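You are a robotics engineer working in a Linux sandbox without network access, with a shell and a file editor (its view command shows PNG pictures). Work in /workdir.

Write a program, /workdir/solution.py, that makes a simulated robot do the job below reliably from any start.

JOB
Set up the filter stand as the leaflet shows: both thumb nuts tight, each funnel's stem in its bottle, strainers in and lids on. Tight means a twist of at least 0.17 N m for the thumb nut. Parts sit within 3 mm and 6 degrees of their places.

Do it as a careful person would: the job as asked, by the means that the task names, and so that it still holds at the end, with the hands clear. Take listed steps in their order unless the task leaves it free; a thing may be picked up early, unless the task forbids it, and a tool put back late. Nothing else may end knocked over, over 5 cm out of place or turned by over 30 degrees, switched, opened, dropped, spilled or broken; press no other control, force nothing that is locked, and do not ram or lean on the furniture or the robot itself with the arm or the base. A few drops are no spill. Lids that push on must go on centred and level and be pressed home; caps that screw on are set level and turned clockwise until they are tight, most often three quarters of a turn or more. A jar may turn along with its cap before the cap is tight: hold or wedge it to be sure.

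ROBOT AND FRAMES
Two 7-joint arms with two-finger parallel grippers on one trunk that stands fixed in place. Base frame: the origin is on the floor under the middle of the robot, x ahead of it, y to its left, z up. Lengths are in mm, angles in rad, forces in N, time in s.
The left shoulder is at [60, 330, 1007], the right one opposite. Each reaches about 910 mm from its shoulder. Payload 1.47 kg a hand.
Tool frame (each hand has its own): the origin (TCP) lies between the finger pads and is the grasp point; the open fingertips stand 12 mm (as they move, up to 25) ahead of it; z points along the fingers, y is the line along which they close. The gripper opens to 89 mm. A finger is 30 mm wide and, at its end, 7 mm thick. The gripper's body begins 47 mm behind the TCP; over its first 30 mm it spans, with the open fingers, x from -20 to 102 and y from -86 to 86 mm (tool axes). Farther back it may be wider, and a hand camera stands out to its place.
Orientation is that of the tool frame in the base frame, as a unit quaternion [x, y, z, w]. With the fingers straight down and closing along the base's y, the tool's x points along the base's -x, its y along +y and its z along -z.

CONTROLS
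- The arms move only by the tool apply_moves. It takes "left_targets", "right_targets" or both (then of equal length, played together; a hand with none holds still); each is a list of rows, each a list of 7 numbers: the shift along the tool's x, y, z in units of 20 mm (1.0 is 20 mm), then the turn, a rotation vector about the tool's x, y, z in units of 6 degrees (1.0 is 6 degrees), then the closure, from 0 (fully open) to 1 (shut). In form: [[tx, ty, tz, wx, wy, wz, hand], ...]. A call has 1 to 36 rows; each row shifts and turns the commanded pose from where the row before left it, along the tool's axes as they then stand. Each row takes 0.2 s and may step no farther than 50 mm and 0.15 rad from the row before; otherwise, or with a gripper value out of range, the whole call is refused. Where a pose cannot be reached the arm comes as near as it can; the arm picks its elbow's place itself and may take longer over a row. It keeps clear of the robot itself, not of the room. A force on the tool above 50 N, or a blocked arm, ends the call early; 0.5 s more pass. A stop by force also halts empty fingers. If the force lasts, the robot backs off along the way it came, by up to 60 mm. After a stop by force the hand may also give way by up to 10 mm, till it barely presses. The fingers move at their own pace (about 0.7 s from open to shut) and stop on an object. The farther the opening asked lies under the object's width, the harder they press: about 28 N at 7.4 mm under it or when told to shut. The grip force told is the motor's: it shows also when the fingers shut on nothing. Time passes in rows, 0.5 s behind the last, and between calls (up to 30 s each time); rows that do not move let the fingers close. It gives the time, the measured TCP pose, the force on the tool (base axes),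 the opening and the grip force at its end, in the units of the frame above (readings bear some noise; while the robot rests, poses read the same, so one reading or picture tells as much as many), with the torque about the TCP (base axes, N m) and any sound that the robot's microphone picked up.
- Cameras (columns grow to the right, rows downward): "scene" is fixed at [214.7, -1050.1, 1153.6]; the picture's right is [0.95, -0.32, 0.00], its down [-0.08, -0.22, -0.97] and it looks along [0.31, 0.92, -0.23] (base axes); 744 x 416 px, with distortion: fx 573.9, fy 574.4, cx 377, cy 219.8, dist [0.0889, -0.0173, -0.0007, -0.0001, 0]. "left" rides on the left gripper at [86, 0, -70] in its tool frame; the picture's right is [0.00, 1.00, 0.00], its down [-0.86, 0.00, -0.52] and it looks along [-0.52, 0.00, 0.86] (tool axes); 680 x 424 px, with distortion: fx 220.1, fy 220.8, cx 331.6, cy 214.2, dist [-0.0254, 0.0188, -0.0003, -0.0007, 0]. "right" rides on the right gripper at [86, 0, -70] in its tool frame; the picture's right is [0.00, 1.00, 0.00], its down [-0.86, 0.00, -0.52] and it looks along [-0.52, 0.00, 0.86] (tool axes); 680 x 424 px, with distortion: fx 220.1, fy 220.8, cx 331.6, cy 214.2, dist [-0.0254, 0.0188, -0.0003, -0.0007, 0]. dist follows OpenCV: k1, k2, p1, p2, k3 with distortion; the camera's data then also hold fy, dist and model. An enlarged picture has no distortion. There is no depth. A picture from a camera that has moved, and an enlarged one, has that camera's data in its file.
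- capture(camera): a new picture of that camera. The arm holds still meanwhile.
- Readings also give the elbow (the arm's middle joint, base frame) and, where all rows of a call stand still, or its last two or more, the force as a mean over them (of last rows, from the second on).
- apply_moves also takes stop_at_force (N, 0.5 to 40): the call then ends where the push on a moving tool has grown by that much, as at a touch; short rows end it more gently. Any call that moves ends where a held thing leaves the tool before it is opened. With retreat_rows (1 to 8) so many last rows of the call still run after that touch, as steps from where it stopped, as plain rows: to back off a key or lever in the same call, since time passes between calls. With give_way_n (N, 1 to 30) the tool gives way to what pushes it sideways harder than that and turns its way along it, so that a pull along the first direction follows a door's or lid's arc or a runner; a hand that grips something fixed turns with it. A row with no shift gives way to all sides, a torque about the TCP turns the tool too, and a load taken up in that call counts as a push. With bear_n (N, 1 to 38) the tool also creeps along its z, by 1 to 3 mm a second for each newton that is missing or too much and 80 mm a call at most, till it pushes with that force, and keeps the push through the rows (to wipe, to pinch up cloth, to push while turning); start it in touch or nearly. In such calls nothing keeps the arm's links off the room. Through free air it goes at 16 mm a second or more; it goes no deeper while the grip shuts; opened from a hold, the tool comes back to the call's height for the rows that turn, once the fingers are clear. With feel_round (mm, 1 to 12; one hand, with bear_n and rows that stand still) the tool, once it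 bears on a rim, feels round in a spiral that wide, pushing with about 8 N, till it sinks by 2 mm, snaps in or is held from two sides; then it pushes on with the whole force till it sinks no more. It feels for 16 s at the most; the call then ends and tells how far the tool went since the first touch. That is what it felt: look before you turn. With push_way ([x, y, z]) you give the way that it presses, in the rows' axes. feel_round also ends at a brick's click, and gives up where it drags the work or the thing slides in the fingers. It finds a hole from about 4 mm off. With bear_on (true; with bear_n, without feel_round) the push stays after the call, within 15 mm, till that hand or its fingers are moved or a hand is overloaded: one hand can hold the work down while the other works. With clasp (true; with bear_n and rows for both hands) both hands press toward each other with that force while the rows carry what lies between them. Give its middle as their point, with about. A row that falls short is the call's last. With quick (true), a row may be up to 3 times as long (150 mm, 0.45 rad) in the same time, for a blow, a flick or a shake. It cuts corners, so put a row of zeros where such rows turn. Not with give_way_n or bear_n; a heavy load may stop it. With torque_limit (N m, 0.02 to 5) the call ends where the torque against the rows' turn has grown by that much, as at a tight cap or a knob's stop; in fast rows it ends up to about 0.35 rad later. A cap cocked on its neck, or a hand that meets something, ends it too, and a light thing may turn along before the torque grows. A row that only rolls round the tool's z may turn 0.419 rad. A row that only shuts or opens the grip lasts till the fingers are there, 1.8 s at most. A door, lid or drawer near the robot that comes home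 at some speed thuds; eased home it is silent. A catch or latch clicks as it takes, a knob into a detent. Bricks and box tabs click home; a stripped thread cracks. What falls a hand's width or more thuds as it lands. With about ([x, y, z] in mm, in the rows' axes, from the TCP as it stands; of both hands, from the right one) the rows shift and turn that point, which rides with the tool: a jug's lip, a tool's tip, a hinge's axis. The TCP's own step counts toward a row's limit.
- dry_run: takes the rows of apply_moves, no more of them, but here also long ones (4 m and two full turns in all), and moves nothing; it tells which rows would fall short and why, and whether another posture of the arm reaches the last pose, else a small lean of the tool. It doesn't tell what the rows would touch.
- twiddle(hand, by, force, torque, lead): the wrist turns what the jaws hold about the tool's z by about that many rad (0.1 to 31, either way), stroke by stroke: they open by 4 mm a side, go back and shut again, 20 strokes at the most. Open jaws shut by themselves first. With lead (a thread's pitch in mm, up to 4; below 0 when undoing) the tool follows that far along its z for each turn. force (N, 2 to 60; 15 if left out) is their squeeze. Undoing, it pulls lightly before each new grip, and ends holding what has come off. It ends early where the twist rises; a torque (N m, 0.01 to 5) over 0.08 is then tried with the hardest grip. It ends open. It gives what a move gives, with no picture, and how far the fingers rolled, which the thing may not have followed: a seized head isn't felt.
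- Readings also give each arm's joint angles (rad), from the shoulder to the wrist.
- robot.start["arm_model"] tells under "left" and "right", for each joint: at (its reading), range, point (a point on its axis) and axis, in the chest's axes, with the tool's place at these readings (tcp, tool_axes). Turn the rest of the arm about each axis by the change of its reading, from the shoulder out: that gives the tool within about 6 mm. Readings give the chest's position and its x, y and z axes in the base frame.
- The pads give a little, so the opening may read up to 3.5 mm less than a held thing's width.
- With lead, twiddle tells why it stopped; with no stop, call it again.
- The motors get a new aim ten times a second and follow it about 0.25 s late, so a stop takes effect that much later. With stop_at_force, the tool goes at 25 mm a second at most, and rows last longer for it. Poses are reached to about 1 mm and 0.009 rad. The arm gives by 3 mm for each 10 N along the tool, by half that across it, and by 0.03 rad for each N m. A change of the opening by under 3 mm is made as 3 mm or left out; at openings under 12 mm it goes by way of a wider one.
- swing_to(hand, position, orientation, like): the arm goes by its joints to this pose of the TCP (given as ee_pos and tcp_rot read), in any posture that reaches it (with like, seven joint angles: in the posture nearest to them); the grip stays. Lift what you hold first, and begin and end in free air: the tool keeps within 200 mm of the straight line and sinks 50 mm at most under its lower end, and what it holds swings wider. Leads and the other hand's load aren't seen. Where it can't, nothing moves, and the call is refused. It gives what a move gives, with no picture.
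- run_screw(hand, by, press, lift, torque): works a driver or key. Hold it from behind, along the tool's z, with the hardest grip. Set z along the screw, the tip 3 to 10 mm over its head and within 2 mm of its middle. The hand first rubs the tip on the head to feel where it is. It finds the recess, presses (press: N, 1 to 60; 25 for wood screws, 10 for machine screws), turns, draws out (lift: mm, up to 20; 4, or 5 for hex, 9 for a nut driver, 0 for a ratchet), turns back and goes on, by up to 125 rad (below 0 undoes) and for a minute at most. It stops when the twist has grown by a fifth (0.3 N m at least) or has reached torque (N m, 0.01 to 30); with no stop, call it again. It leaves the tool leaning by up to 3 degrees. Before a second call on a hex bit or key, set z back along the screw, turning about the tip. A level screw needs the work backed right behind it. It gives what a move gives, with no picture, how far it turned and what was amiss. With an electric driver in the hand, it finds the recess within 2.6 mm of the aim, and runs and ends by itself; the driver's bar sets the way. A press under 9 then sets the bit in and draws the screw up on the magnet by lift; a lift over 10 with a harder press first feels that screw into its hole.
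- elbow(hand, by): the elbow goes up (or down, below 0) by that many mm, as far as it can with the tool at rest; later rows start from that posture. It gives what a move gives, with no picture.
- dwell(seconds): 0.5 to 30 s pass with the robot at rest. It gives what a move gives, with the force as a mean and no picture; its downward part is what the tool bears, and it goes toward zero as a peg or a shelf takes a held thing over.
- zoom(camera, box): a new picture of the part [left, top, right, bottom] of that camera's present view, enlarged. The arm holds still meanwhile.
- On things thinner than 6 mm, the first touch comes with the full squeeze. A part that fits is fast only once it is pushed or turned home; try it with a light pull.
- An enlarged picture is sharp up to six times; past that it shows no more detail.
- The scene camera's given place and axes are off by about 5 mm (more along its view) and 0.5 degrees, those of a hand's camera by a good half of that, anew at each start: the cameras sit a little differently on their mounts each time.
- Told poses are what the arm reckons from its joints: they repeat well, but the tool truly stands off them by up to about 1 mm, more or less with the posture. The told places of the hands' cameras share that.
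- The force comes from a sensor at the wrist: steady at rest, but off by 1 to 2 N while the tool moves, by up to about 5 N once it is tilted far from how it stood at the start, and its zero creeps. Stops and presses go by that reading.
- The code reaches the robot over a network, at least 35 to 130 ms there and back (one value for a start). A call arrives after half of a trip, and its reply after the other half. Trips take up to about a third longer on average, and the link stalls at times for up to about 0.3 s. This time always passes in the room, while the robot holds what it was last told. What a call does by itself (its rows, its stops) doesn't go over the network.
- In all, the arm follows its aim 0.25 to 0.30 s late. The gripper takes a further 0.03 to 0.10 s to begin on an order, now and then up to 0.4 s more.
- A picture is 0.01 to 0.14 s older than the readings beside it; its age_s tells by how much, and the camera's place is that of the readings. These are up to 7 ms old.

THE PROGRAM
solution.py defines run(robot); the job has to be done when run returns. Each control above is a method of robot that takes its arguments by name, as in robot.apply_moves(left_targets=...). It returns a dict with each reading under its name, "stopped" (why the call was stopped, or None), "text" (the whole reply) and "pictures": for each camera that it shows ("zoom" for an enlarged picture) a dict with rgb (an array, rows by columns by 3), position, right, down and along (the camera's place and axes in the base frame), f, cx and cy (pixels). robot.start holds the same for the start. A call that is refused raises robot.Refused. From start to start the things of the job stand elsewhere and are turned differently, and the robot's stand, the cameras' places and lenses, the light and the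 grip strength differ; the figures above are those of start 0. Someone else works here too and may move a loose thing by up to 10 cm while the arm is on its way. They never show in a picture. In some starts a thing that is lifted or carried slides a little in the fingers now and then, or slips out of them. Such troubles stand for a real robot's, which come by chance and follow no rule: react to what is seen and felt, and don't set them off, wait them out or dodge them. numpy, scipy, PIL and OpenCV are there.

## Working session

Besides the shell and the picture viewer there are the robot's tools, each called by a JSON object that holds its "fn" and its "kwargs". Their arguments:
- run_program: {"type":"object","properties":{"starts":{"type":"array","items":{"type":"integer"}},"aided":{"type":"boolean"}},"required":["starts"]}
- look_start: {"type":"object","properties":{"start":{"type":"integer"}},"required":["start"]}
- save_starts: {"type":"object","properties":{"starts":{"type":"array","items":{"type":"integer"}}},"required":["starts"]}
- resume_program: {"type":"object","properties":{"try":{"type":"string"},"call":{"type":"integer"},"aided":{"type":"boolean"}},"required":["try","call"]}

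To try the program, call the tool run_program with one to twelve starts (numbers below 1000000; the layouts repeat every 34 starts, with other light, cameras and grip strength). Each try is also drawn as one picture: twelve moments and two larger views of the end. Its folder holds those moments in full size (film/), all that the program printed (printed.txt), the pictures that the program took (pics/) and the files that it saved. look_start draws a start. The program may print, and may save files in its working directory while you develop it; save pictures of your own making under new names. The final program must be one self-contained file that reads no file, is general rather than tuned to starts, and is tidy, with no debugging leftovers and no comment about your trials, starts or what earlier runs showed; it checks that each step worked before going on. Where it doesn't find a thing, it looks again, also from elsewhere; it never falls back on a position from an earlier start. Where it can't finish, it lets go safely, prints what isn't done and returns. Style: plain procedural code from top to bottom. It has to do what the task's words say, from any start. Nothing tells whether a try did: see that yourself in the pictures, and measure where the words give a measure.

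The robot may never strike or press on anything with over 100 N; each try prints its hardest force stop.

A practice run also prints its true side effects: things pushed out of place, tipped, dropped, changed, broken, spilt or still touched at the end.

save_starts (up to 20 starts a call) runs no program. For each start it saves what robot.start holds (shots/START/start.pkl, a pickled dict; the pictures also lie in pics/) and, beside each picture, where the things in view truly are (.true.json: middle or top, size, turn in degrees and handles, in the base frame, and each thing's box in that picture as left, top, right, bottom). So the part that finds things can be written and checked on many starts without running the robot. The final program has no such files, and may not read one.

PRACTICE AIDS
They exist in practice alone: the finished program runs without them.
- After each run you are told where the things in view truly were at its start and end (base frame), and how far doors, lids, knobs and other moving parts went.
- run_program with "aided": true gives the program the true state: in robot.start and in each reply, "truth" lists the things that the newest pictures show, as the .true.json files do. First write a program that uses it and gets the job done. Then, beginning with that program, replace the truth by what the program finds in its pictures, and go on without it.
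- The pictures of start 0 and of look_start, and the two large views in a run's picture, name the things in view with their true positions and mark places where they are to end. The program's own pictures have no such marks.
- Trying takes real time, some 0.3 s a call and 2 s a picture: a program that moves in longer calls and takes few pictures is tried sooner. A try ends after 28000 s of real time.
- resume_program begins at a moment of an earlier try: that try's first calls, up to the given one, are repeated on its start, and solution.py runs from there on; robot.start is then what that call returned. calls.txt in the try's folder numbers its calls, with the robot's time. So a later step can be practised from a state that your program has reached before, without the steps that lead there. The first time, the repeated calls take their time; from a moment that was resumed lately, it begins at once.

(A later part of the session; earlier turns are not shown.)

```bash
cd /workdir; cat src/50_plan.py src/60_look.py
```

```text
# ---------------------------------------------------------------- keeping clear of things

def thing(kind, pose):
    """A thing on the table: where it is, where it was first found, and where it stood when it was last taken."""
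    return SimpleNamespace(kind=kind, pose=pose, home=pose, stood=pose, placed=kind == "base", lost=False, tight=False,
                           failed=[])


def all_of(kind):
    return [item for item in state.things if item.kind == kind]


def move_to(item, pose):
    """Gives a thing a new pose; the base and the parts in place on it move as one."""
    if item.kind == "base" and pose[:3, 0] @ item.pose[:3, 0] < 0:
        pose = pose @ frame(turn=np.pi * UP)
    change = pose @ inverse(item.pose)
    for other in [other for other in state.things if other.placed] if item.placed else [item]:
        other.pose = change @ other.pose


def box_points(low, high, spacing):
    axes = [np.linspace(a, b, int(np.ceil((b - a) / spacing)) + 1) for a, b in zip(low, high)]
    points = np.stack(np.meshgrid(*axes), axis=-1).reshape(-1, 3)
    return points[((points == low) | (points == high)).any(axis=1)]


def hand_points(width):
    return points_of_hand(round(width))


@functools.cache
def points_of_hand(width):
    return np.vstack([box_points(low, high, 8 if high[2] > -30 else 14) for low, high in hand_boxes(width)])


def fingertips(width):
    return [(x, side * (width / 2 + out), tip_reach(width)) for x in (-15, 0, 15) for side in (-1, 1) for out in (0, 8)]


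@functools.cache
def part_points(kind):
    points = []
    for body in SHAPES[kind]:
        for z in np.linspace(body.z[0], body.z[-1], int((body.z[-1] - body.z[0]) / 12) + 2) if body.solid else ():
            a, b = np.interp(z, body.z, body.a), np.interp(z, body.z, body.b)
            angle = np.arange(12) * np.pi / 6
            points.append(np.c_[a * np.cos(angle), a * np.sin(angle), z + 0 * angle] if body.round
                          else box_points(np.array([-a, -b, z]), np.array([a, b, z]), 12))
    return np.vstack(points)


def gap_to(item, points):
    """The least distance from the points to a thing, its holes taken as filled."""
    x, y, z = carry(inverse(item.pose), points).T
    gap = np.inf
    for body in SHAPES[item.kind]:
        if body.solid:
            a, b = np.interp(z, body.z, body.a), np.interp(z, body.z, body.b)
            side = np.hypot(x, y) - a if body.round else np.maximum(abs(x) - a, abs(y) - b)
            beyond = np.maximum(body.z[0] - z, z - body.z[-1])
            gaps = np.where((side > 0) & (beyond > 0), np.hypot(side, beyond), np.maximum(side, beyond))
            gap = min(gap, gaps.min())
    return gap


def clearance(points, items):
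    low, high = points.min(axis=0) - 170, points.max(axis=0) + 170
    near = [item for item in items if ((item.pose[:2, 3] > low[:2]) & (item.pose[:2, 3] < high[:2])).all()]
    points = points[points[:, 2] < TABLE + 280]
    return min([gap_to(item, points) for item in near if len(points)] + [100.0])


def wall_y():
    """The side wall, taken to stand as close beside the parts as it can."""
    return max([485.0] + [max(item.home[1, 3] + 100, item.pose[1, 3] + 30) for item in state.things])


def leaflet_x():
    """The foot of the leaflet, which leans back from behind the parts, taken to stand as close to them as it can."""
    return max([725.0] + [max(item.home[0, 3] + 45, item.pose[0, 3] + 30) for item in state.things])


def room_clearance(points):
    """The gap to the side wall and to the leaflet."""
    return min(wall_y() - points[:, 1].max(), (leaflet_x() + 0.45 * (points[:, 2] - TABLE) - points[:, 0]).min())


def gaps_at(hand, joints, points, items):
    """In a posture, the gaps from the hand's points to the things, from the arm to them, and from both to the room."""
    tool, axes, pivots = forward(hand, joints)
    wrist, elbow, points = pivots[5], pivots[3], carry(tool, points)
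    forearm = axes[4] * np.sign(axes[4] @ (elbow - wrist))
    balls = np.vstack([wrist + np.outer((-50, 0, 50), axes[5]), wrist + np.outer((70, 140, 210), forearm),
                       carry(tool, [(0, 0, -247), (0, 0, -200)])])
    return np.array([clearance(points, items), min(clearance(balls, items), balls[:, 2].min() - TABLE) - 50,
                     min(room_clearance(points), room_clearance(balls) - 50, wall_y() - 135 - elbow[1])])


def crossings(hand, start, over, last):
    """Ways across from one posture to another, each as (stops of a swing or None for a straight move, postures)."""
    straight = postures_along(hand, start, over)
    if abs(straight[-1] - last).max() < 0.45 and all(supple(hand, joints) for joints in straight[1:]):
        yield None, straight
    for count in (1, 2, 3):
        stops = [posture(hand, over[len(over) * i // count]) for i in range(1, count)] + [last]
        if all(supple(hand, joints) for joints in stops[:-1]):
            yield stops, np.vstack([np.linspace(a, b, 2 + 16 // count) for a, b in zip([start] + stops, stops)])


def route(hand, goal):
    """The lowest way to a pose that keeps clear of everything: the poses up, over and down, and a swing's stops."""
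    start, held = state.aim[hand], state.held[hand]
    points = np.vstack([hand_points(width)[::3] for width in (width_of(hand), 88.8 * (1 - state.closure[hand]))])
    if held:
        points = np.vstack([hand_points(width_of(hand))[::3], carry(held.in_hand, part_points(held.kind))])
    items = [item for item in state.things if item is not held]
    now, wanted = follow(hand, joints_of(hand), start), posture(hand, goal)
    needed = [np.minimum((16, 10, 10), gaps_at(hand, joints, points, items) - 2) for joints in (now, wanted)]
    short = norm(goal[:2, 3] - start[:2, 3]) < 30 and norm(turn_of(inverse(start) @ goal)) < 0.3
    level = TABLE + (120 if state.surveyed else 230)
    drop = max(pose[2, 3] - carry(pose, points)[:, 2].min() for pose in (start, goal))
    limit = max(628, stretch(hand, start), stretch(hand, goal))
    best = (-np.inf,)
    for height in (min(start[2, 3], goal[2, 3]) if short else level + drop) + np.arange(0, 240, 20):
        tops = [within_reach(hand, shifted(pose, max(0, height - pose[2, 3]) * UP), limit) for pose in (start, goal)]
        up, down = steps_to(start, tops[0], 30), steps_to(tops[1], goal, 30)
        rise, fall = postures_along(hand, now, up), postures_along(hand, wanted, steps_to(goal, tops[1], 30))
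        over = [within_reach(hand, pose, limit) for pose in between(hand, *tops, 30, wrist=rise[-1][6])]
        ends = min((gaps_at(hand, joints, points, items) - least).min()
                   for leg, least in zip((rise, fall), needed) for joints in leg)
        for stops, postures in crossings(hand, rise[-1], over, fall[-1]):
            near = short and not stops
            least = np.maximum(np.minimum(*needed), (-np.inf if near else 20, -np.inf, -np.inf))
            sag = 0 if near else min(carry(forward(hand, joints)[0], points)[:, 2].min() for joints in postures) - level
            margin = min(ends, sag + 10, *((gaps_at(hand, q, points, items) - least).min() for q in postures))
            if margin >= 0:
                return up, over, down, stops
            if margin > best[0] + 1:
                best = margin, up, over, down, stops
    if best[0] < -20:
        raise Trouble(f"no clear way for the {hand} hand")
    return best[1:]


def travel(hand, goal):
    """Takes a hand to a pose in free air, with the other hand out of the way."""
    other = HANDS[1 - HANDS.index(hand)]
    if state.busy == other:
        park(other)
    state.busy = hand
    up, over, down, stops = route(hand, goal)
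    if not stops:
        return glide(hand, up + over + down)
    glide(hand, [state.aim[hand]] + up)
    for stop in stops:
        swing(hand, stop)
    return glide(hand, over[-1:] + down)


def park(hand):
    travel(hand, tool_pose((480, 300, 1400), 0, 70 * DEG) if hand == "left" else tool_pose((420, -470, 1100), 0))
    state.busy = None


# ---------------------------------------------------------------- choosing a grip

# Ways to hold a part: the width there, the lowest and the highest place for the fingertips, and how far they may
# reach past its axis where it lies. The funnel's stem and the strainer's tip serve only to get them out of a corner.
Grip = collections.namedtuple("Grip", "width low high room")
GRIPS = {"bottle": [Grip(48, 38, 62, 22)], "post": [Grip(14, 108, 130, 5.5)], "bridge": [Grip(58, 1.5, 10.5, 0)],
         "nut": [Grip(24, 1.5, 11.5, 10)], "funnel": [Grip(54, 69.5, 80.5, 25), Grip(7.2, 5, 28, 6)],
         "strainer": [Grip(54, 41.8, 49.5, 25), Grip(20, 0, 14, 0)], "lid": [Grip(14, 13.5, 25, 5)]}

# How far a part goes down from where it enters until it sits.
ENTRY = {"bottle": 6, "post": 18, "bridge": 23.5, "nut": 11.5, "funnel": 68, "strainer": 40, "lid": 6}

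# The thread's pitch, and half of the turn that the hand gives a nut in one stroke.
PITCH, STROKE = 1.25, 45 * DEG

# For a change of grip on the table: the lean (degrees) at which a part may be let go, and at which it then rests.
RELEASES = {"bottle": ((0, 0),), "post": ((90, 90),), "bridge": ((0, 0),), "nut": ((0, 0), (25, 0)), "lid": ((0, 0),),
            "funnel": ((70.5, 70.5), (100, 70.5), (180, 180)), "strainer": ((58, 58), (95, 58), (180, 180))}


def resting(kind, x, y, z, lean, yaw):
    """The pose of a part whose top leans toward yaw, with its middle over x, y and its lowest point at z."""
    pose = frame(turn=yaw * UP) @ frame(turn=(0, lean, 0)) @ frame((0, 0, -height_of(kind) / 2))
    return shifted(pose, (x, y, z - carry(pose, part_points(kind))[:, 2].min()))


def toppled(part):
    return lean_of(part.pose) > 25 * DEG


@functools.cache
def grip_on(kind, grip, heading, tilt, along, lying):
    """The tool's pose in the frame of a part that it holds at a tilt from its axis; None if the palm is in the way.

    The more the hand is tilted, the farther the leading corner of its fingertips reaches past the axis.
    """
    width, low, high, room = grip
    slant, side, flipped = np.arcsin(abs(np.sin(tilt))), -1 if tilt < 0 else 1, abs(tilt) > np.pi / 2
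    past = min(8, slant / (3 * DEG) - 15, room - 30 * np.cos(slant) if lying and slant > 0.9 else np.inf)
    tool = (frame(turn=heading * UP) @ tool_pose((side * past + along, 0, high if flipped else low), 0, tilt)
            @ frame((15 * (-side if flipped else side), 0, -tip_reach(width))))
    body = np.vstack([box_points(*box, 4) for box in hand_boxes(width)[[0, 2, 3]]])
    return tool if gap_to(thing(kind, np.eye(4)), carry(tool, body)) > 3 else None


def lifted(tool, rise):
    """The pose drawn up, square to the line along which the fingers close."""
    way = UP - tool[2, 1] * tool[:3, 1]
    return shifted(tool, rise * way / way[2])


def rise_over(part, tool):
    """How far the hand goes up from its grip until the fingertips are level with the part's top."""
    return carry(part.pose, part_points(part.kind))[:, 2].max() - carry(tool, fingertips(part.grip.width))[:, 2].min()


def draw_out(part):
    """How far a part has to go straight up to be free of what it stands in."""
    foot = part.pose[None, :3, 3] + UP
    holders = [item for item in state.things if item is not part and gap_to(item, foot) < 3]
    return max([0] + [item.pose[2, 3] + height_of(item.kind) - part.pose[2, 3] for item in holders]) + 18


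def grip_cost(hand, tool, width, opening, lift, items):
    """How awkward it is to work at this pose and up to lift above it; inf where it can't be done."""
    if tool[2, 2] > -np.cos(60 * DEG) or abs(tool[2, 1]) > 0.55:
        return np.inf
    roll = abs(wrap(heading_of(tool) - bearing(hand, tool[:3, 3])))
    reach = max(stretch(hand, tool), stretch(hand, shifted(tool, lift * UP)))
    if roll > 150 * DEG or reach > 633:
        return np.inf
    points, tips = carry(tool, hand_points(opening)), carry(tool, fingertips(width))
    room = room_clearance(points)
    if room < -15 or min(points[:, 2].min(), tips[:, 2].min(), TABLE + clearance(tips, items)) < TABLE - 1.5:
        return np.inf
    points = np.vstack([points, carry(lifted(tool, 25), hand_points(opening))[points[:, 2] < tool[2, 3] + 70]])
    bridge = [item for item in items if item.kind == "bridge" and item.placed]
    gap = clearance(points, [item for item in items if not (item.kind == "bridge" and item.placed)])
    if min(gap, clearance(points, bridge)) < 0.5:
        return np.inf
    blind = clearance(carry(tool, np.linspace((86, 0, -70), (20, 0, 10), 8)), items) < 12
    return (20 / (gap + 1) + max(0, 25 - room) / 8 + max(0, reach - 600) / 15 + (roll / (150 * DEG)) ** 2 * 0.7 + blind
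            + np.arccos(min(1.0, -tool[2, 2])) / (24 * DEG) + 4 * abs(tool[2, 1]))


def grips_at(part, pose, choices, task):
    """For each choice (hand, grip, tilt, along) that can "take", "rest" or "seat" a part at a pose: (cost, tool)."""
    kind, grips = part.kind, {}
    items = [item for item in state.things if item is not part]
    margin, rise = (16, draw_out(part)) if task == "take" else (9, ENTRY[kind] + 6 if task == "seat" else 28)
    strokes = kind == "nut" and task == "seat"
    for hand, grip, tilt, along in choices:
        headings = np.arange(0, 360, {"post": 90, "bridge": 180, "nut": 30}.get(kind, 15)) * DEG
        if strokes:
            headings = bearing(hand, pose[:3, 3]) - yaw_of(pose) + STROKE * np.array([1, 0, -1])
        holds = [grip_on(kind, grip, heading, tilt, along, toppled(part)) for heading in headings]
        tools = [pose @ hold for hold in holds if hold is not None]
        options = [(grip_cost(hand, tool, grip.width, grip.width + margin, rise, items), tool) for tool in tools]
        options = [(max(options, key=first)[0], tools[0])] if strokes and tools else sorted(options, key=first)
        for cost, tool in options[:6]:
            if cost < np.inf and comfortable(hand, joints := posture(hand, tool), tool):
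                if (gaps_at(hand, joints, hand_points(grip.width + margin), items)[1:] > (5, -15)).all():
                    grips[hand, grip, tilt, along] = cost + abs(along) / 40 + 3 * GRIPS[kind].index(grip), tool
                    break
    return grips


def best_pair(part, picks, places):
    """The cheapest choice that works at both ends, as (cost, choice, tool's pose at the one end and at the other)."""
    pairs = [(picks[choice][0] + places[choice][0] + 3 * part.failed.count(choice), choice, picks[choice][1],
              places[choice][1]) for choice in picks if choice in places]
    return min(pairs, key=first, default=(np.inf,))


def rests_for(part):
    """Poses on bare table at which a part may be let go, each with the pose that it then takes; near ones first."""
    kind, room = part.kind, cv2.distanceTransform(state.bare.astype(np.uint8), cv2.DIST_L2, 5) * CELL
    items = [item for item in state.things if item is not part]
    spots = [(x, y) for x in range(360, int(leaflet_x()) - 40, 40) for y in range(-360, int(wall_y()) - 80, 40)]
    for x, y in sorted(spots, key=lambda spot: norm(spot - part.pose[:2, 3])):
        for leans in RELEASES[kind][:None if toppled(part) else 1]:
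            for yaw in np.arange(0, 360, 30 if leans[0] or kind == "bridge" else 360) * DEG:
                poses = [resting(kind, x, y, TABLE, lean * DEG, yaw) for lean in leans]
                points = carry(poses[1], part_points(kind))
                if sample(room, (points[None, :, :2] - CORNER) / CELL).min() > 20 and clearance(points, items) > 25:
                    yield poses


def plan_move(part, seat):
    """The best move of a part: to its seat or, where no one grip does that, to a rest on the table on the way there.

    Gives the choice of grip, the tool's poses at both ends, and the pose at that rest or None.
    """
    grips = GRIPS[part.kind][:None if toppled(part) else 1]
    tilts = np.arange(-176, 180, 8) if toppled(part) else np.arange(0, 60, 8)
    alongs = (0, -20, 20, -40, 40) if part.kind == "bridge" else (0,)
    choices = list(itertools.product(HANDS, grips, tilts * DEG, alongs))
    places = grips_at(part, seat, [choice for choice in choices if choice[1] == grips[0]], "seat")
    picks = places if seat is part.pose else grips_at(part, part.pose, choices, "take")
    best = *best_pair(part, picks, places), None
    rests = rests_for(part) if picks and places and best[0] == np.inf else ()
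    for number, (release, rest) in enumerate(rests):
        cost, *move = best_pair(part, picks, grips_at(part, release, picks, "rest"))
        if cost < best[0]:
            cost += min(30, best_pair(part, grips_at(part, rest, places, "take"), places)[0])
            best = (cost, *move, rest) if cost < best[0] else best
        if best[0] < min(picks.values(), key=first)[0] + 6 + number / 8:
            break
    if best[0] == np.inf:
        raise Trouble(f"no grip reaches the {part.kind} and its place")
    return best[1:]


# ---------------------------------------------------------------- looking

# The share of its outline that has to lie on edges of an enlarged picture for a part to count as seen.
SEEN = 0.24


def hand_view(hand, picture):
    view = make_view(picture, state.correction[hand], width=width_of(hand))
    view.hand, view.tool = hand, view.told @ inverse(state.mount[hand])
    return view


def zoom(hand, box):
    return hand_view(hand, call("zoom", camera=hand, box=[int(value) for value in box])["pictures"]["zoom"])


def close_up(hand, points, margin=8.0):
    """An enlarged picture that takes in the points."""
    lens = state.lens[hand]
    lens.pose = tool_of(hand) @ state.mount[hand] @ state.correction[hand]
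    pixels, depth = project(lens, points)
    size = np.array(lens.rgb.shape[1::-1], float)
    pixels = np.clip(pixels[depth > 10] if (depth > 10).any() else size[None] / 2, 0, size)
    border = margin * lens.fx / max(depth.min(), 80)
    half = size * np.clip(((np.ptp(pixels, axis=0) / 2 + border) / size).max(), 1 / 11, 0.5)
    middle = np.clip((pixels.min(axis=0) + pixels.max(axis=0)) / 2, half, size - half)
    return zoom(hand, (*(middle - half), *(middle + half)))


def look_at(hand, kind, pose, margin=8.0):
    return close_up(hand, carry(pose, part_points(kind)), margin)


def calibrate(hand):
    """Finds how the hand's camera truly sits from its view of the open fingers; tells whether they showed well."""
    state.correction[hand] = np.eye(4)
    edges = FINGER_EDGES.reshape(-1, 3)
    views = [close_up(hand, carry(tool_of(hand), edges * (1, side, 1)), 6) for side in (-1, 1)]
    tool, camera = views[0].tool, views[0].told
    for view in views:
        view.tool = None
    seen, score, _ = fit("fingers", tool, views, free(4, 4, 9, 0, 0.5, 0.5, camera), pivot=carry(tool, (0, 0, 10)),
                         spacing=0.7)
    state.correction[hand] = inverse(camera) @ tool @ inverse(seen) @ camera
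    return score > 0.6


def refit(item, view, freedoms, pivot=None):
    """Brings a thing's pose up to date, with more freedom where that fits clearly better; tells whether it shows."""
    others = [other for other in state.things if other is not item and not other.lost]
    needed, best = SEEN, None
    for freedom in freedoms:
        pose, score, _ = fit(item.kind, item.pose, [view], freedom, others, pivot,
                             spacing=1.0 if item.kind in ("nut", "post") else 2.0)
        best = pose if score > needed else best
        needed = max(1.15 * score, SEEN + 0.08)
    if best is not None:
        move_to(item, best)
    return best is not None
```

```bash
cd /workdir; cat src/65_find.py src/70_survey.py
```

```text
# ---------------------------------------------------------------- finding the parts

# The plan of the table: the x and y of its corner, its cells' size, and its columns (along x) and rows.
CORNER, CELL, CELLS = np.array([270.0, -520.0]), 1.5, (420, 770)

# Colours as (green / the table's green, red / green, blue / green).
COLOURS = {"base": (0.5, 0.8, 1.22), "rack": (0.8, 1.2, 0.76), "bridge": (1.15, 1.0, 0.98), "lid": (0.32, 2.8, 0.98),
           "bottle": (0.44, 1.42, 0.66), "funnel": (0.62, 0.95, 1.0), "strainer": (0.32, 0.96, 1.02),
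           "nut": (0.38, 1.0, 1.0)}

# The heights above the table at which a part may stand, the height and radii of its ring, and where its colour is.
RINGS = {"lid": ((0,), 9.5, (27,), 18), "bottle": ((0,), 92, (10.5,), 15), "funnel": ((0, 10), 82, (27, 24.6), 9),
         "strainer": ((0, 38), 51, (27, 23.3), 9), "nut": ((26, 0), 13, (12.2,), 8),
         "bridge": ((0, 5, 10), 12, (24,), 27)}


def tint_of(view):
    """The picture's log colours against the table's, and a fourth channel that is 0 where the gripper is."""
    if view.tint is None:
        pixels = view.rgb[::6, ::6].reshape(-1, 3).astype(np.float32) + 3
        light = pixels.mean(axis=1)
        table = (np.ptp(pixels, axis=1) < 0.22 * light) & (light > np.percentile(light, 35))
        tint = np.log((view.rgb.astype(np.float32) + 3) / np.median(pixels[table] if table.any() else pixels, axis=0))
        rows, columns = np.mgrid[4:tint.shape[0]:8, 4:tint.shape[1]:8]
        rays = np.stack([(columns - view.cx) / view.fx, (rows - view.cy) / view.fy, np.ones(rows.shape)], axis=-1)
        clear = in_sight(view, carry(view.pose, 400 * rays.reshape(-1, 3))) | (rows.ravel() < 8)
        clear = cv2.resize(clear.reshape(rows.shape).astype(np.float32), tint.shape[1::-1]) > 0.99
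        view.tint = np.dstack([tint, clear]).astype(np.float32)
    return view.tint


def from_above(views, z):
    """The level at height z as the pictures show it: its mean colour, and the edges on which they agree."""
    colour, edges = np.zeros((*CELLS[::-1], 3), np.float32), np.zeros(CELLS[::-1], np.complex64)
    count = np.zeros(CELLS[::-1], np.float32)
    level = np.array([[CELL, 0, CORNER[0]], [0, CELL, CORNER[1]], [0, 0, z], [0, 0, 1]])
    for view in views:
        lens = np.array([[view.fx, 0, view.cx], [0, view.fy, view.cy], [0, 0, 1]])
        plan = cv2.warpPerspective(tint_of(view), lens @ inverse(view.pose)[:3] @ level, CELLS,
                                   flags=cv2.INTER_LINEAR | cv2.WARP_INVERSE_MAP)
        seen = cv2.erode((plan[..., 3] > 0.99).astype(np.uint8), np.ones((3, 3)))
        left, top, width, height = cv2.boundingRect(seen)
        if width and height:
            part = np.s_[top:top + height, left:left + width]
            plan, seen = plan[part][..., :3], seen[part]
            slope = cv2.Scharr(plan, cv2.CV_32F, 1, 0) + 1j * cv2.Scharr(plan, cv2.CV_32F, 0, 1)
            doubled = (slope ** 2).sum(axis=2)
            edges[part] += seen * doubled / (abs(doubled) + 2.0)
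            colour[part] += seen[..., None] * plan
            count[part] += seen
    return colour / np.maximum(count, 1)[..., None], edges / (count + 0.3)


def likeness(kind, colour):
    """From 0 to 1, how near log colours are to a part's own."""
    red, green, blue = np.moveaxis(colour, -1, 0)
    off = (np.stack([green, red - green, blue - green], axis=-1) - np.log(COLOURS[kind]).astype(np.float32))
    return np.exp(-0.5 * norm(off / np.float32((0.3, 0.3 if kind == "lid" else 0.11, 0.15))) ** 2)


def along_ring(image, radius, edges=False):
    """For each cell, the mean of a plan along a ring round it, or how well its edges follow that ring."""
    steps = np.arange(-int(radius / CELL) - 3, int(radius / CELL) + 4) * CELL
    spot = steps[None] + 1j * steps[:, None]
    ring = np.exp(-0.5 * (abs(spot) - radius) ** 2)
    ring /= ring.sum()
    if not edges:
        return cv2.filter2D(image, -1, ring)
    ring = ring * np.exp(2j * np.angle(spot))
    return cv2.filter2D(image.real.copy(), -1, ring.real) + cv2.filter2D(image.imag.copy(), -1, ring.imag)


def ring_spots(kind, views):
    """Poses at which the pictures show a part's ring in its colour, the clearest first."""
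    feet, height, radii, tinted = RINGS[kind]
    spots = []
    for foot in feet:
        colour, edges = from_above(views, TABLE + foot + height)
        score = (np.mean([along_ring(edges, radius, edges=True) for radius in radii], axis=0)
                 * np.sqrt(np.maximum(along_ring(likeness(kind, colour), tinted), 0)))
        if kind in ("funnel", "strainer"):
            score *= 1 - along_ring(likeness("rack", colour), 25.5)
        for row, column in zip(*np.nonzero((score == ndimage.maximum_filter(score, 15)) & (score > 0.08))):
            spots.append((score[row, column], upright(*(CORNER + CELL * np.array([column, row])), TABLE + foot)))
    return sorted(spots, key=lambda spot: -spot[0])


def patch_spots(kind, views):
    """Poses that the large patches of a part's colour give, the largest first."""
    colour, _ = from_above(views, TABLE + height_of(kind))
    mask = cv2.morphologyEx((likeness(kind, colour) > 0.35).astype(np.uint8), cv2.MORPH_OPEN, np.ones((5, 5)))
    full = 4 * SHAPES[kind][0].a[0] * SHAPES[kind][0].b[0] / CELL ** 2
    spots = []
    for contour in cv2.findContours(mask, cv2.RETR_EXTERNAL, cv2.CHAIN_APPROX_SIMPLE)[0]:
        middle, (length, width), angle = cv2.minAreaRect(contour)
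        if length * width > 0.45 * full:
            yaw = (angle + 90 * (length < width)) * DEG
            spots.append((min(length * width / full, 1), upright(*(CORNER + CELL * np.array(middle)), TABLE, yaw)))
    return sorted(spots, key=lambda spot: -spot[0])


def bridge_spots(views):
    """Poses that pairs of rings give which lie as far apart as the bridge's holes."""
    spots = []
    for (one, a), (other, b) in itertools.combinations(ring_spots("bridge", views)[:30], 2):
        x, y, z = (a - b)[:3, 3]
        if abs(np.hypot(x, y) - 2 * BOTTLE_X) < 5 and abs(z) < 6:
            spots.append((np.sqrt(one * other), upright(*(a + b)[:3, 3] / 2, np.arctan2(y, x))))
    return sorted(spots, key=lambda spot: -spot[0])


def best_views(kind, pose, views, count=3):
    """The pictures that show a part at this pose most nearly whole and from above."""
    points = carry(pose, part_points(kind))
    ranks = [in_sight(view, points).mean() - norm((view.pose - pose)[:2, 3]) / 2000 for view in views]
    return [views[i] for i in np.argsort(ranks)[::-1][:count] if ranks[i] > 0.4]


def find(kind, views, count, known):
    """Up to so many parts of a kind that the pictures show apart from the known things, the surest first."""
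    if kind in ("base", "rack"):
        spots, freedom = patch_spots(kind, views), free(25, 25, yaw=6)
    elif kind == "bridge":
        spots, freedom = bridge_spots(views), None
    else:
        spots, freedom = ring_spots(kind, views), free(3, 3)
    solid = [item for item in known if item.kind not in ("rack", "block")]
    for rack in (item for item in known if item.kind == "rack" and kind in ("funnel", "strainer")):
        spots = [(clearness, pose) for clearness, pose in spots
                 if (gap_to(rack, pose[None, :3, 3] * (1, 1, 0) + (TABLE + 40) * UP) < 0) == (pose[2, 3] > TABLE)]
    found, tried = [], []
    for clearness, pose in spots:
        top = carry(pose, [(0, 0, height_of(kind))])
        taken = any(gap_to(item, top * (1, 1, 0) + item.pose[2, 3] * UP + 0.9 * height_of(item.kind) * UP) < 5
                    for item in solid)
        again = any(norm((pose - other)[:3, 3]) < 8 for other in tried)
        if taken or again or len(tried) >= count + 4 or (found and clearness < 0.3 * spots[0][0]):
            continue
        tried.append(pose)
        ways = free(4, 4, 6, 18, 5, 3, pose) if freedom is None else freedom
        pose, score, _ = fit(kind, pose, best_views(kind, pose, views), ways, solid, spacing=3.0)
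        if score > SURE[kind]:
            found.append((score * np.sqrt(clearness), thing(kind, pose)))
    parts = []
    for _, part in sorted(found, key=lambda pair: -pair[0]):
        if all(norm((part.pose - other.pose)[:2, 3]) > 22 for other in parts):
            parts.append(part)
    return parts[:count]


def find_posts(nuts, views):
    """The block and its posts, which stand in a row beside the two nuts."""
    x, y, _ = (nuts[0].pose - nuts[-1].pose)[:3, 3] if nuts else (0, 0, 0)
    options = []
    for yaw in np.arctan2(y, x) + np.array([0, np.pi]) if abs(np.hypot(x, y) - 60) < 5 else ():
        block = upright(*(nuts[0].pose + nuts[1].pose)[:2, 3] / 2, TABLE, yaw) @ frame((0, 25, 0))
        for nut in nuts:
            nut.pose = upright(*nut.pose[:3, 3], yaw)
        poses = [block @ frame((side * 30, 22, 6)) for side in (-1, 1)]
        fits = [fit("post", pose, best_views("post", pose, views), free(2, 2), spacing=3.0) for pose in poses]
        posts = [thing("post", pose) for pose, score, _ in fits if score > SURE["post"]]
        options.append((sum(score for _, score, _ in fits), [thing("block", block)] + posts))
    return max(options, key=lambda option: option[0])[1] if options else []


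# The share of its outline that has to lie on edges for a part to count as seen.
SURE = {"base": 0.25, "rack": 0.2, "bridge": 0.22, "lid": 0.25, "bottle": 0.22, "funnel": 0.15, "strainer": 0.15,
        "nut": 0.28, "post": 0.2}

# ---------------------------------------------------------------- looking over the table

LOOKOUTS = (("left", 420, 100), ("left", 630, 120), ("left", 630, 320), ("left", 420, 320),
            ("right", 420, -130), ("right", 630, -90), ("right", 630, -310), ("right", 420, -330))
COUNTS = {"base": 1, "rack": 1, "bridge": 1, "lid": 2, "bottle": 2, "strainer": 2, "funnel": 2, "nut": 2, "post": 2}

# The leans (degrees) at which a part may come to rest on level ground.
LEANS = {"base": (), "bridge": (), "bottle": (0, 90), "post": (0, 90), "nut": (0, 90), "lid": (0,),
         "funnel": (0, 70.5, 180), "strainer": (0, 58, 69, 180)}


def go_over(hand, x, y):
    spot = np.array([x, y, 1060.0])
    state.closure[hand] = 0.0
    travel(hand, tool_pose(spot, 0.5 * bearing(hand, spot), 28 * DEG))


def look_down(hand, x, y, again=False):
    """Two pictures of the table under a lookout; looking again, from a little aside."""
    go_over(hand, x + 50 * again, y - 40 * again)
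    if hand not in state.calibrated and calibrate(hand):
        state.calibrated.add(hand)
    return [zoom(hand, (170, top, 510, top + 212)) for top in (10, 110)]


def without(view, items):
    """The picture with these things blotted out."""
    tint, mask = tint_of(view).copy(), np.ones(view.rgb.shape[:2], np.uint8)
    for item in items:
        pixels, depth = project(view, carry(item.pose, part_points(item.kind)))
        if depth.min() > 30:
            hull = cv2.convexHull(pixels.astype(np.int32))
            cv2.polylines(cv2.fillPoly(mask, [hull], 0), [hull], True, 0, 7)
    tint[..., 3] *= mask
    return SimpleNamespace(**{**vars(view), "tint": tint})


def survey():
    """Finds the stand's parts and what holds them, and maps the rest of the table."""
    views = []
    for again in (False, True):
        for lookout in LOOKOUTS:
            views += look_down(*lookout, again)
        for view in views:
            view.pose = view.told @ state.correction[view.hand]
        things = []
        for kind in COUNTS:
            nuts = [item for item in things if item.kind == "nut"]
            things += find_posts(nuts, views) if kind == "post" else find(kind, views, COUNTS[kind], things)
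        missing = [kind for kind in COUNTS for _ in range(COUNTS[kind] - sum(item.kind == kind for item in things))]
        if not missing and len(state.calibrated) == 2:
            break
    colour, edges = from_above(views, TABLE)
    areas, _ = ndimage.label((abs(edges) < 0.3) & (colour != 0).any(axis=2) & (colour.min(axis=2) > -0.6))
    state.bare = areas == np.bincount(areas[areas > 0]).argmax()
    state.old_edges = np.max([abs(from_above([without(view, things)], TABLE + 10)[1]) for view in views], axis=0)
    state.things, state.surveyed = things, True
    for kind in missing:
        if kind != "rack":
            state.things.append(thing(kind, upright(500, 0, 0)))
            if not search_for(state.things[-1]):
                raise Trouble("a part is missing")


def new_spots(kind, views, known, old_edges):
    """The x and y of places where the pictures show edges that were not there before, the likeliest first."""
    colour, edges = from_above([without(view, known) for view in views], TABLE + 10)
    new = cv2.GaussianBlur(np.maximum(abs(edges) - cv2.dilate(old_edges, np.ones((5, 5))), 0), (0, 0), 15 / CELL)
    if kind in COLOURS:
        new *= 0.4 + cv2.GaussianBlur(likeness(kind, colour), (0, 0), 10 / CELL)
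    cells = np.argwhere((new == ndimage.maximum_filter(new, 31)) & (new > 0.01))
    return [CORNER + CELL * cell[::-1] for cell in sorted(cells, key=lambda cell: -new[tuple(cell)])]


def edge_map(view, known, blur):
    """A picture's edges outside the known parts, each as the cosine and sine of twice its slope's direction."""
    du, dv, grain = slopes_of(view)
    doubled = ((du + 1j * dv) ** 2).sum(axis=2)
    doubled *= without(view, known).tint[..., 3] / (abs(doubled) + 4 * grain ** 2)
    return cv2.GaussianBlur(np.dstack([doubled.real, doubled.imag]).astype(np.float32), (0, 0), blur)


def sweep(kind, spot, ground, views, known):
    """For each lean at which a part may rest, the poses near a spot that lay its outline best on edges."""
    steps = np.arange(-30 - height_of(kind) / 4, 30 + height_of(kind) / 4, 3)
    shifts = np.stack(np.meshgrid(steps, steps, 0), axis=-1).reshape(-1, 3)
    parts = [item for item in known if item.kind in ENTRY]
    maps = [edge_map(view, parts, 1.3 * view.fx / norm(view.pose[:3, 3] - (*spot, ground))) for view in views]
    for lean in LEANS[kind]:
        options = []
        for yaw in np.arange(0, 360, 6 if kind == "post" else 12 if lean % 180 else 360) * DEG:
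            pose, scores = resting(kind, *spot, ground, lean * DEG, yaw), 0
            for view, edges in zip(views, maps):
                points, ways = outline(kind, carry(inverse(pose), view.pose[:3, 3]), 4.0)
                pixels, ahead = (project(view, carry(pose, points + t * ways))[0] for t in (0, 0.1))
                across = -np.exp(2j * np.angle((ahead - pixels) @ (1, 1j)))
                found = sample(edges, project(view, carry(pose, points) + shifts[:, None])[0])
                scores = scores + (found[..., 0] * across.real + found[..., 1] * across.imag).mean(axis=1)
            options.append((scores.max(), shifted(pose, shifts[scores.argmax()])))
        yield from (pose for _, pose in sorted(options, key=first)[-3:])


def loose_freedoms(kind, pose):
    """How a part that is not held may be off from where it was seen: first as it usually is, then at the worst."""
    if kind in ("base", "bridge"):
        return [free(4, 4, 2, 3, 2, 1.5, pose) if kind == "bridge" else free(6, 6, yaw=3)]
    yaw = 8 if 25 * DEG < lean_of(pose) < 155 * DEG else 2 * (kind == "post")
    return [free(5, 5, yaw=yaw), np.vstack([free(9, 9, 4), free(roll=9, pitch=9, yaw=4 * (kind == "post"), axes=pose)])]


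def best_match(kind, spot, guesses, views, known):
    """The score and the pose of what fits the pictures best: a guess, or a part that has come to rest near a spot."""
    grounds = [TABLE] + [TABLE + height_of(item.kind) for item in known if item.kind in ("base", "rack", "block")
                         and gap_to(item, np.array([[*spot, TABLE + 1]])) < 10]
    trials = [(pose, freedom) for pose in guesses for freedom in loose_freedoms(kind, pose)]
    trials += [(pose, loose_freedoms(kind, pose)[0]) for z in grounds for pose in sweep(kind, spot, z, views, known)]
    twins = [middle_of(kind, item.pose) for item in known if item.kind == kind]
    fits = [fit(kind, pose, views, freedom, known, middle_of(kind, pose)) for pose, freedom in trials]
    return max([(score, pose) for pose, _, score in fits
                if all(norm(middle_of(kind, pose) - twin) > 15 for twin in twins)], key=first, default=(0.0, None))


def look_closely(part, spot, guesses, known):
    """Looks from two sides whether a lost part lies at a spot."""
    hand, (x, y) = "left" if spot[1] > 0 else "right", np.clip(spot - (80, 0), (420, -280), (660, 250))
    views, reach = [], np.ptp(part_points(part.kind), axis=0).max() / 2
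    for aside in (-70, 70):
        go_over(hand, x, y + aside)
        views.append(close_up(hand, np.array([[*spot, TABLE], [*spot, TABLE + 90]]), 45 + reach))
    near = [pose for pose in guesses if norm(middle_of(part.kind, pose)[:2] - spot) < 50]
    score, pose = best_match(part.kind, spot, near, views, known)
    if score > SEEN:
        move_to(part, pose)
    return score > SEEN


def search_for(part, guesses=()):
    """Seeks a part where it was last, then where the lookouts show anything new; tells whether it was found."""
    known = [item for item in state.things if item is not part and not item.lost]
    guesses, last = [part.pose, part.stood, *guesses], middle_of(part.kind, part.pose)[:2]
    lookouts = sorted(LOOKOUTS, key=lambda lookout: norm(lookout[1:] - last + (80, 0)))
    views, tried, spots = [], [], [last]
    for group, again in (([], False), (lookouts[:2], False), (lookouts[2:], False), (lookouts, True)):
        for lookout in group:
            views += look_down(*lookout, again)
        if views:
            found = [item.pose for item in find(part.kind, views, 1, known)] if part.kind in COLOURS else []
            spots = new_spots(part.kind, views, known, state.old_edges * (not again))
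            guesses, spots = guesses + found, [pose[:2, 3] for pose in found] + spots
        for spot in [spot for spot in spots if all(norm(spot - other) > 25 for other in tried)][:1 + len(group)]:
            tried.append(spot)
            if look_closely(part, spot, guesses, known):
                part.lost = False
                return True
    print(f"A {part.kind} is not found.")
    return False
```

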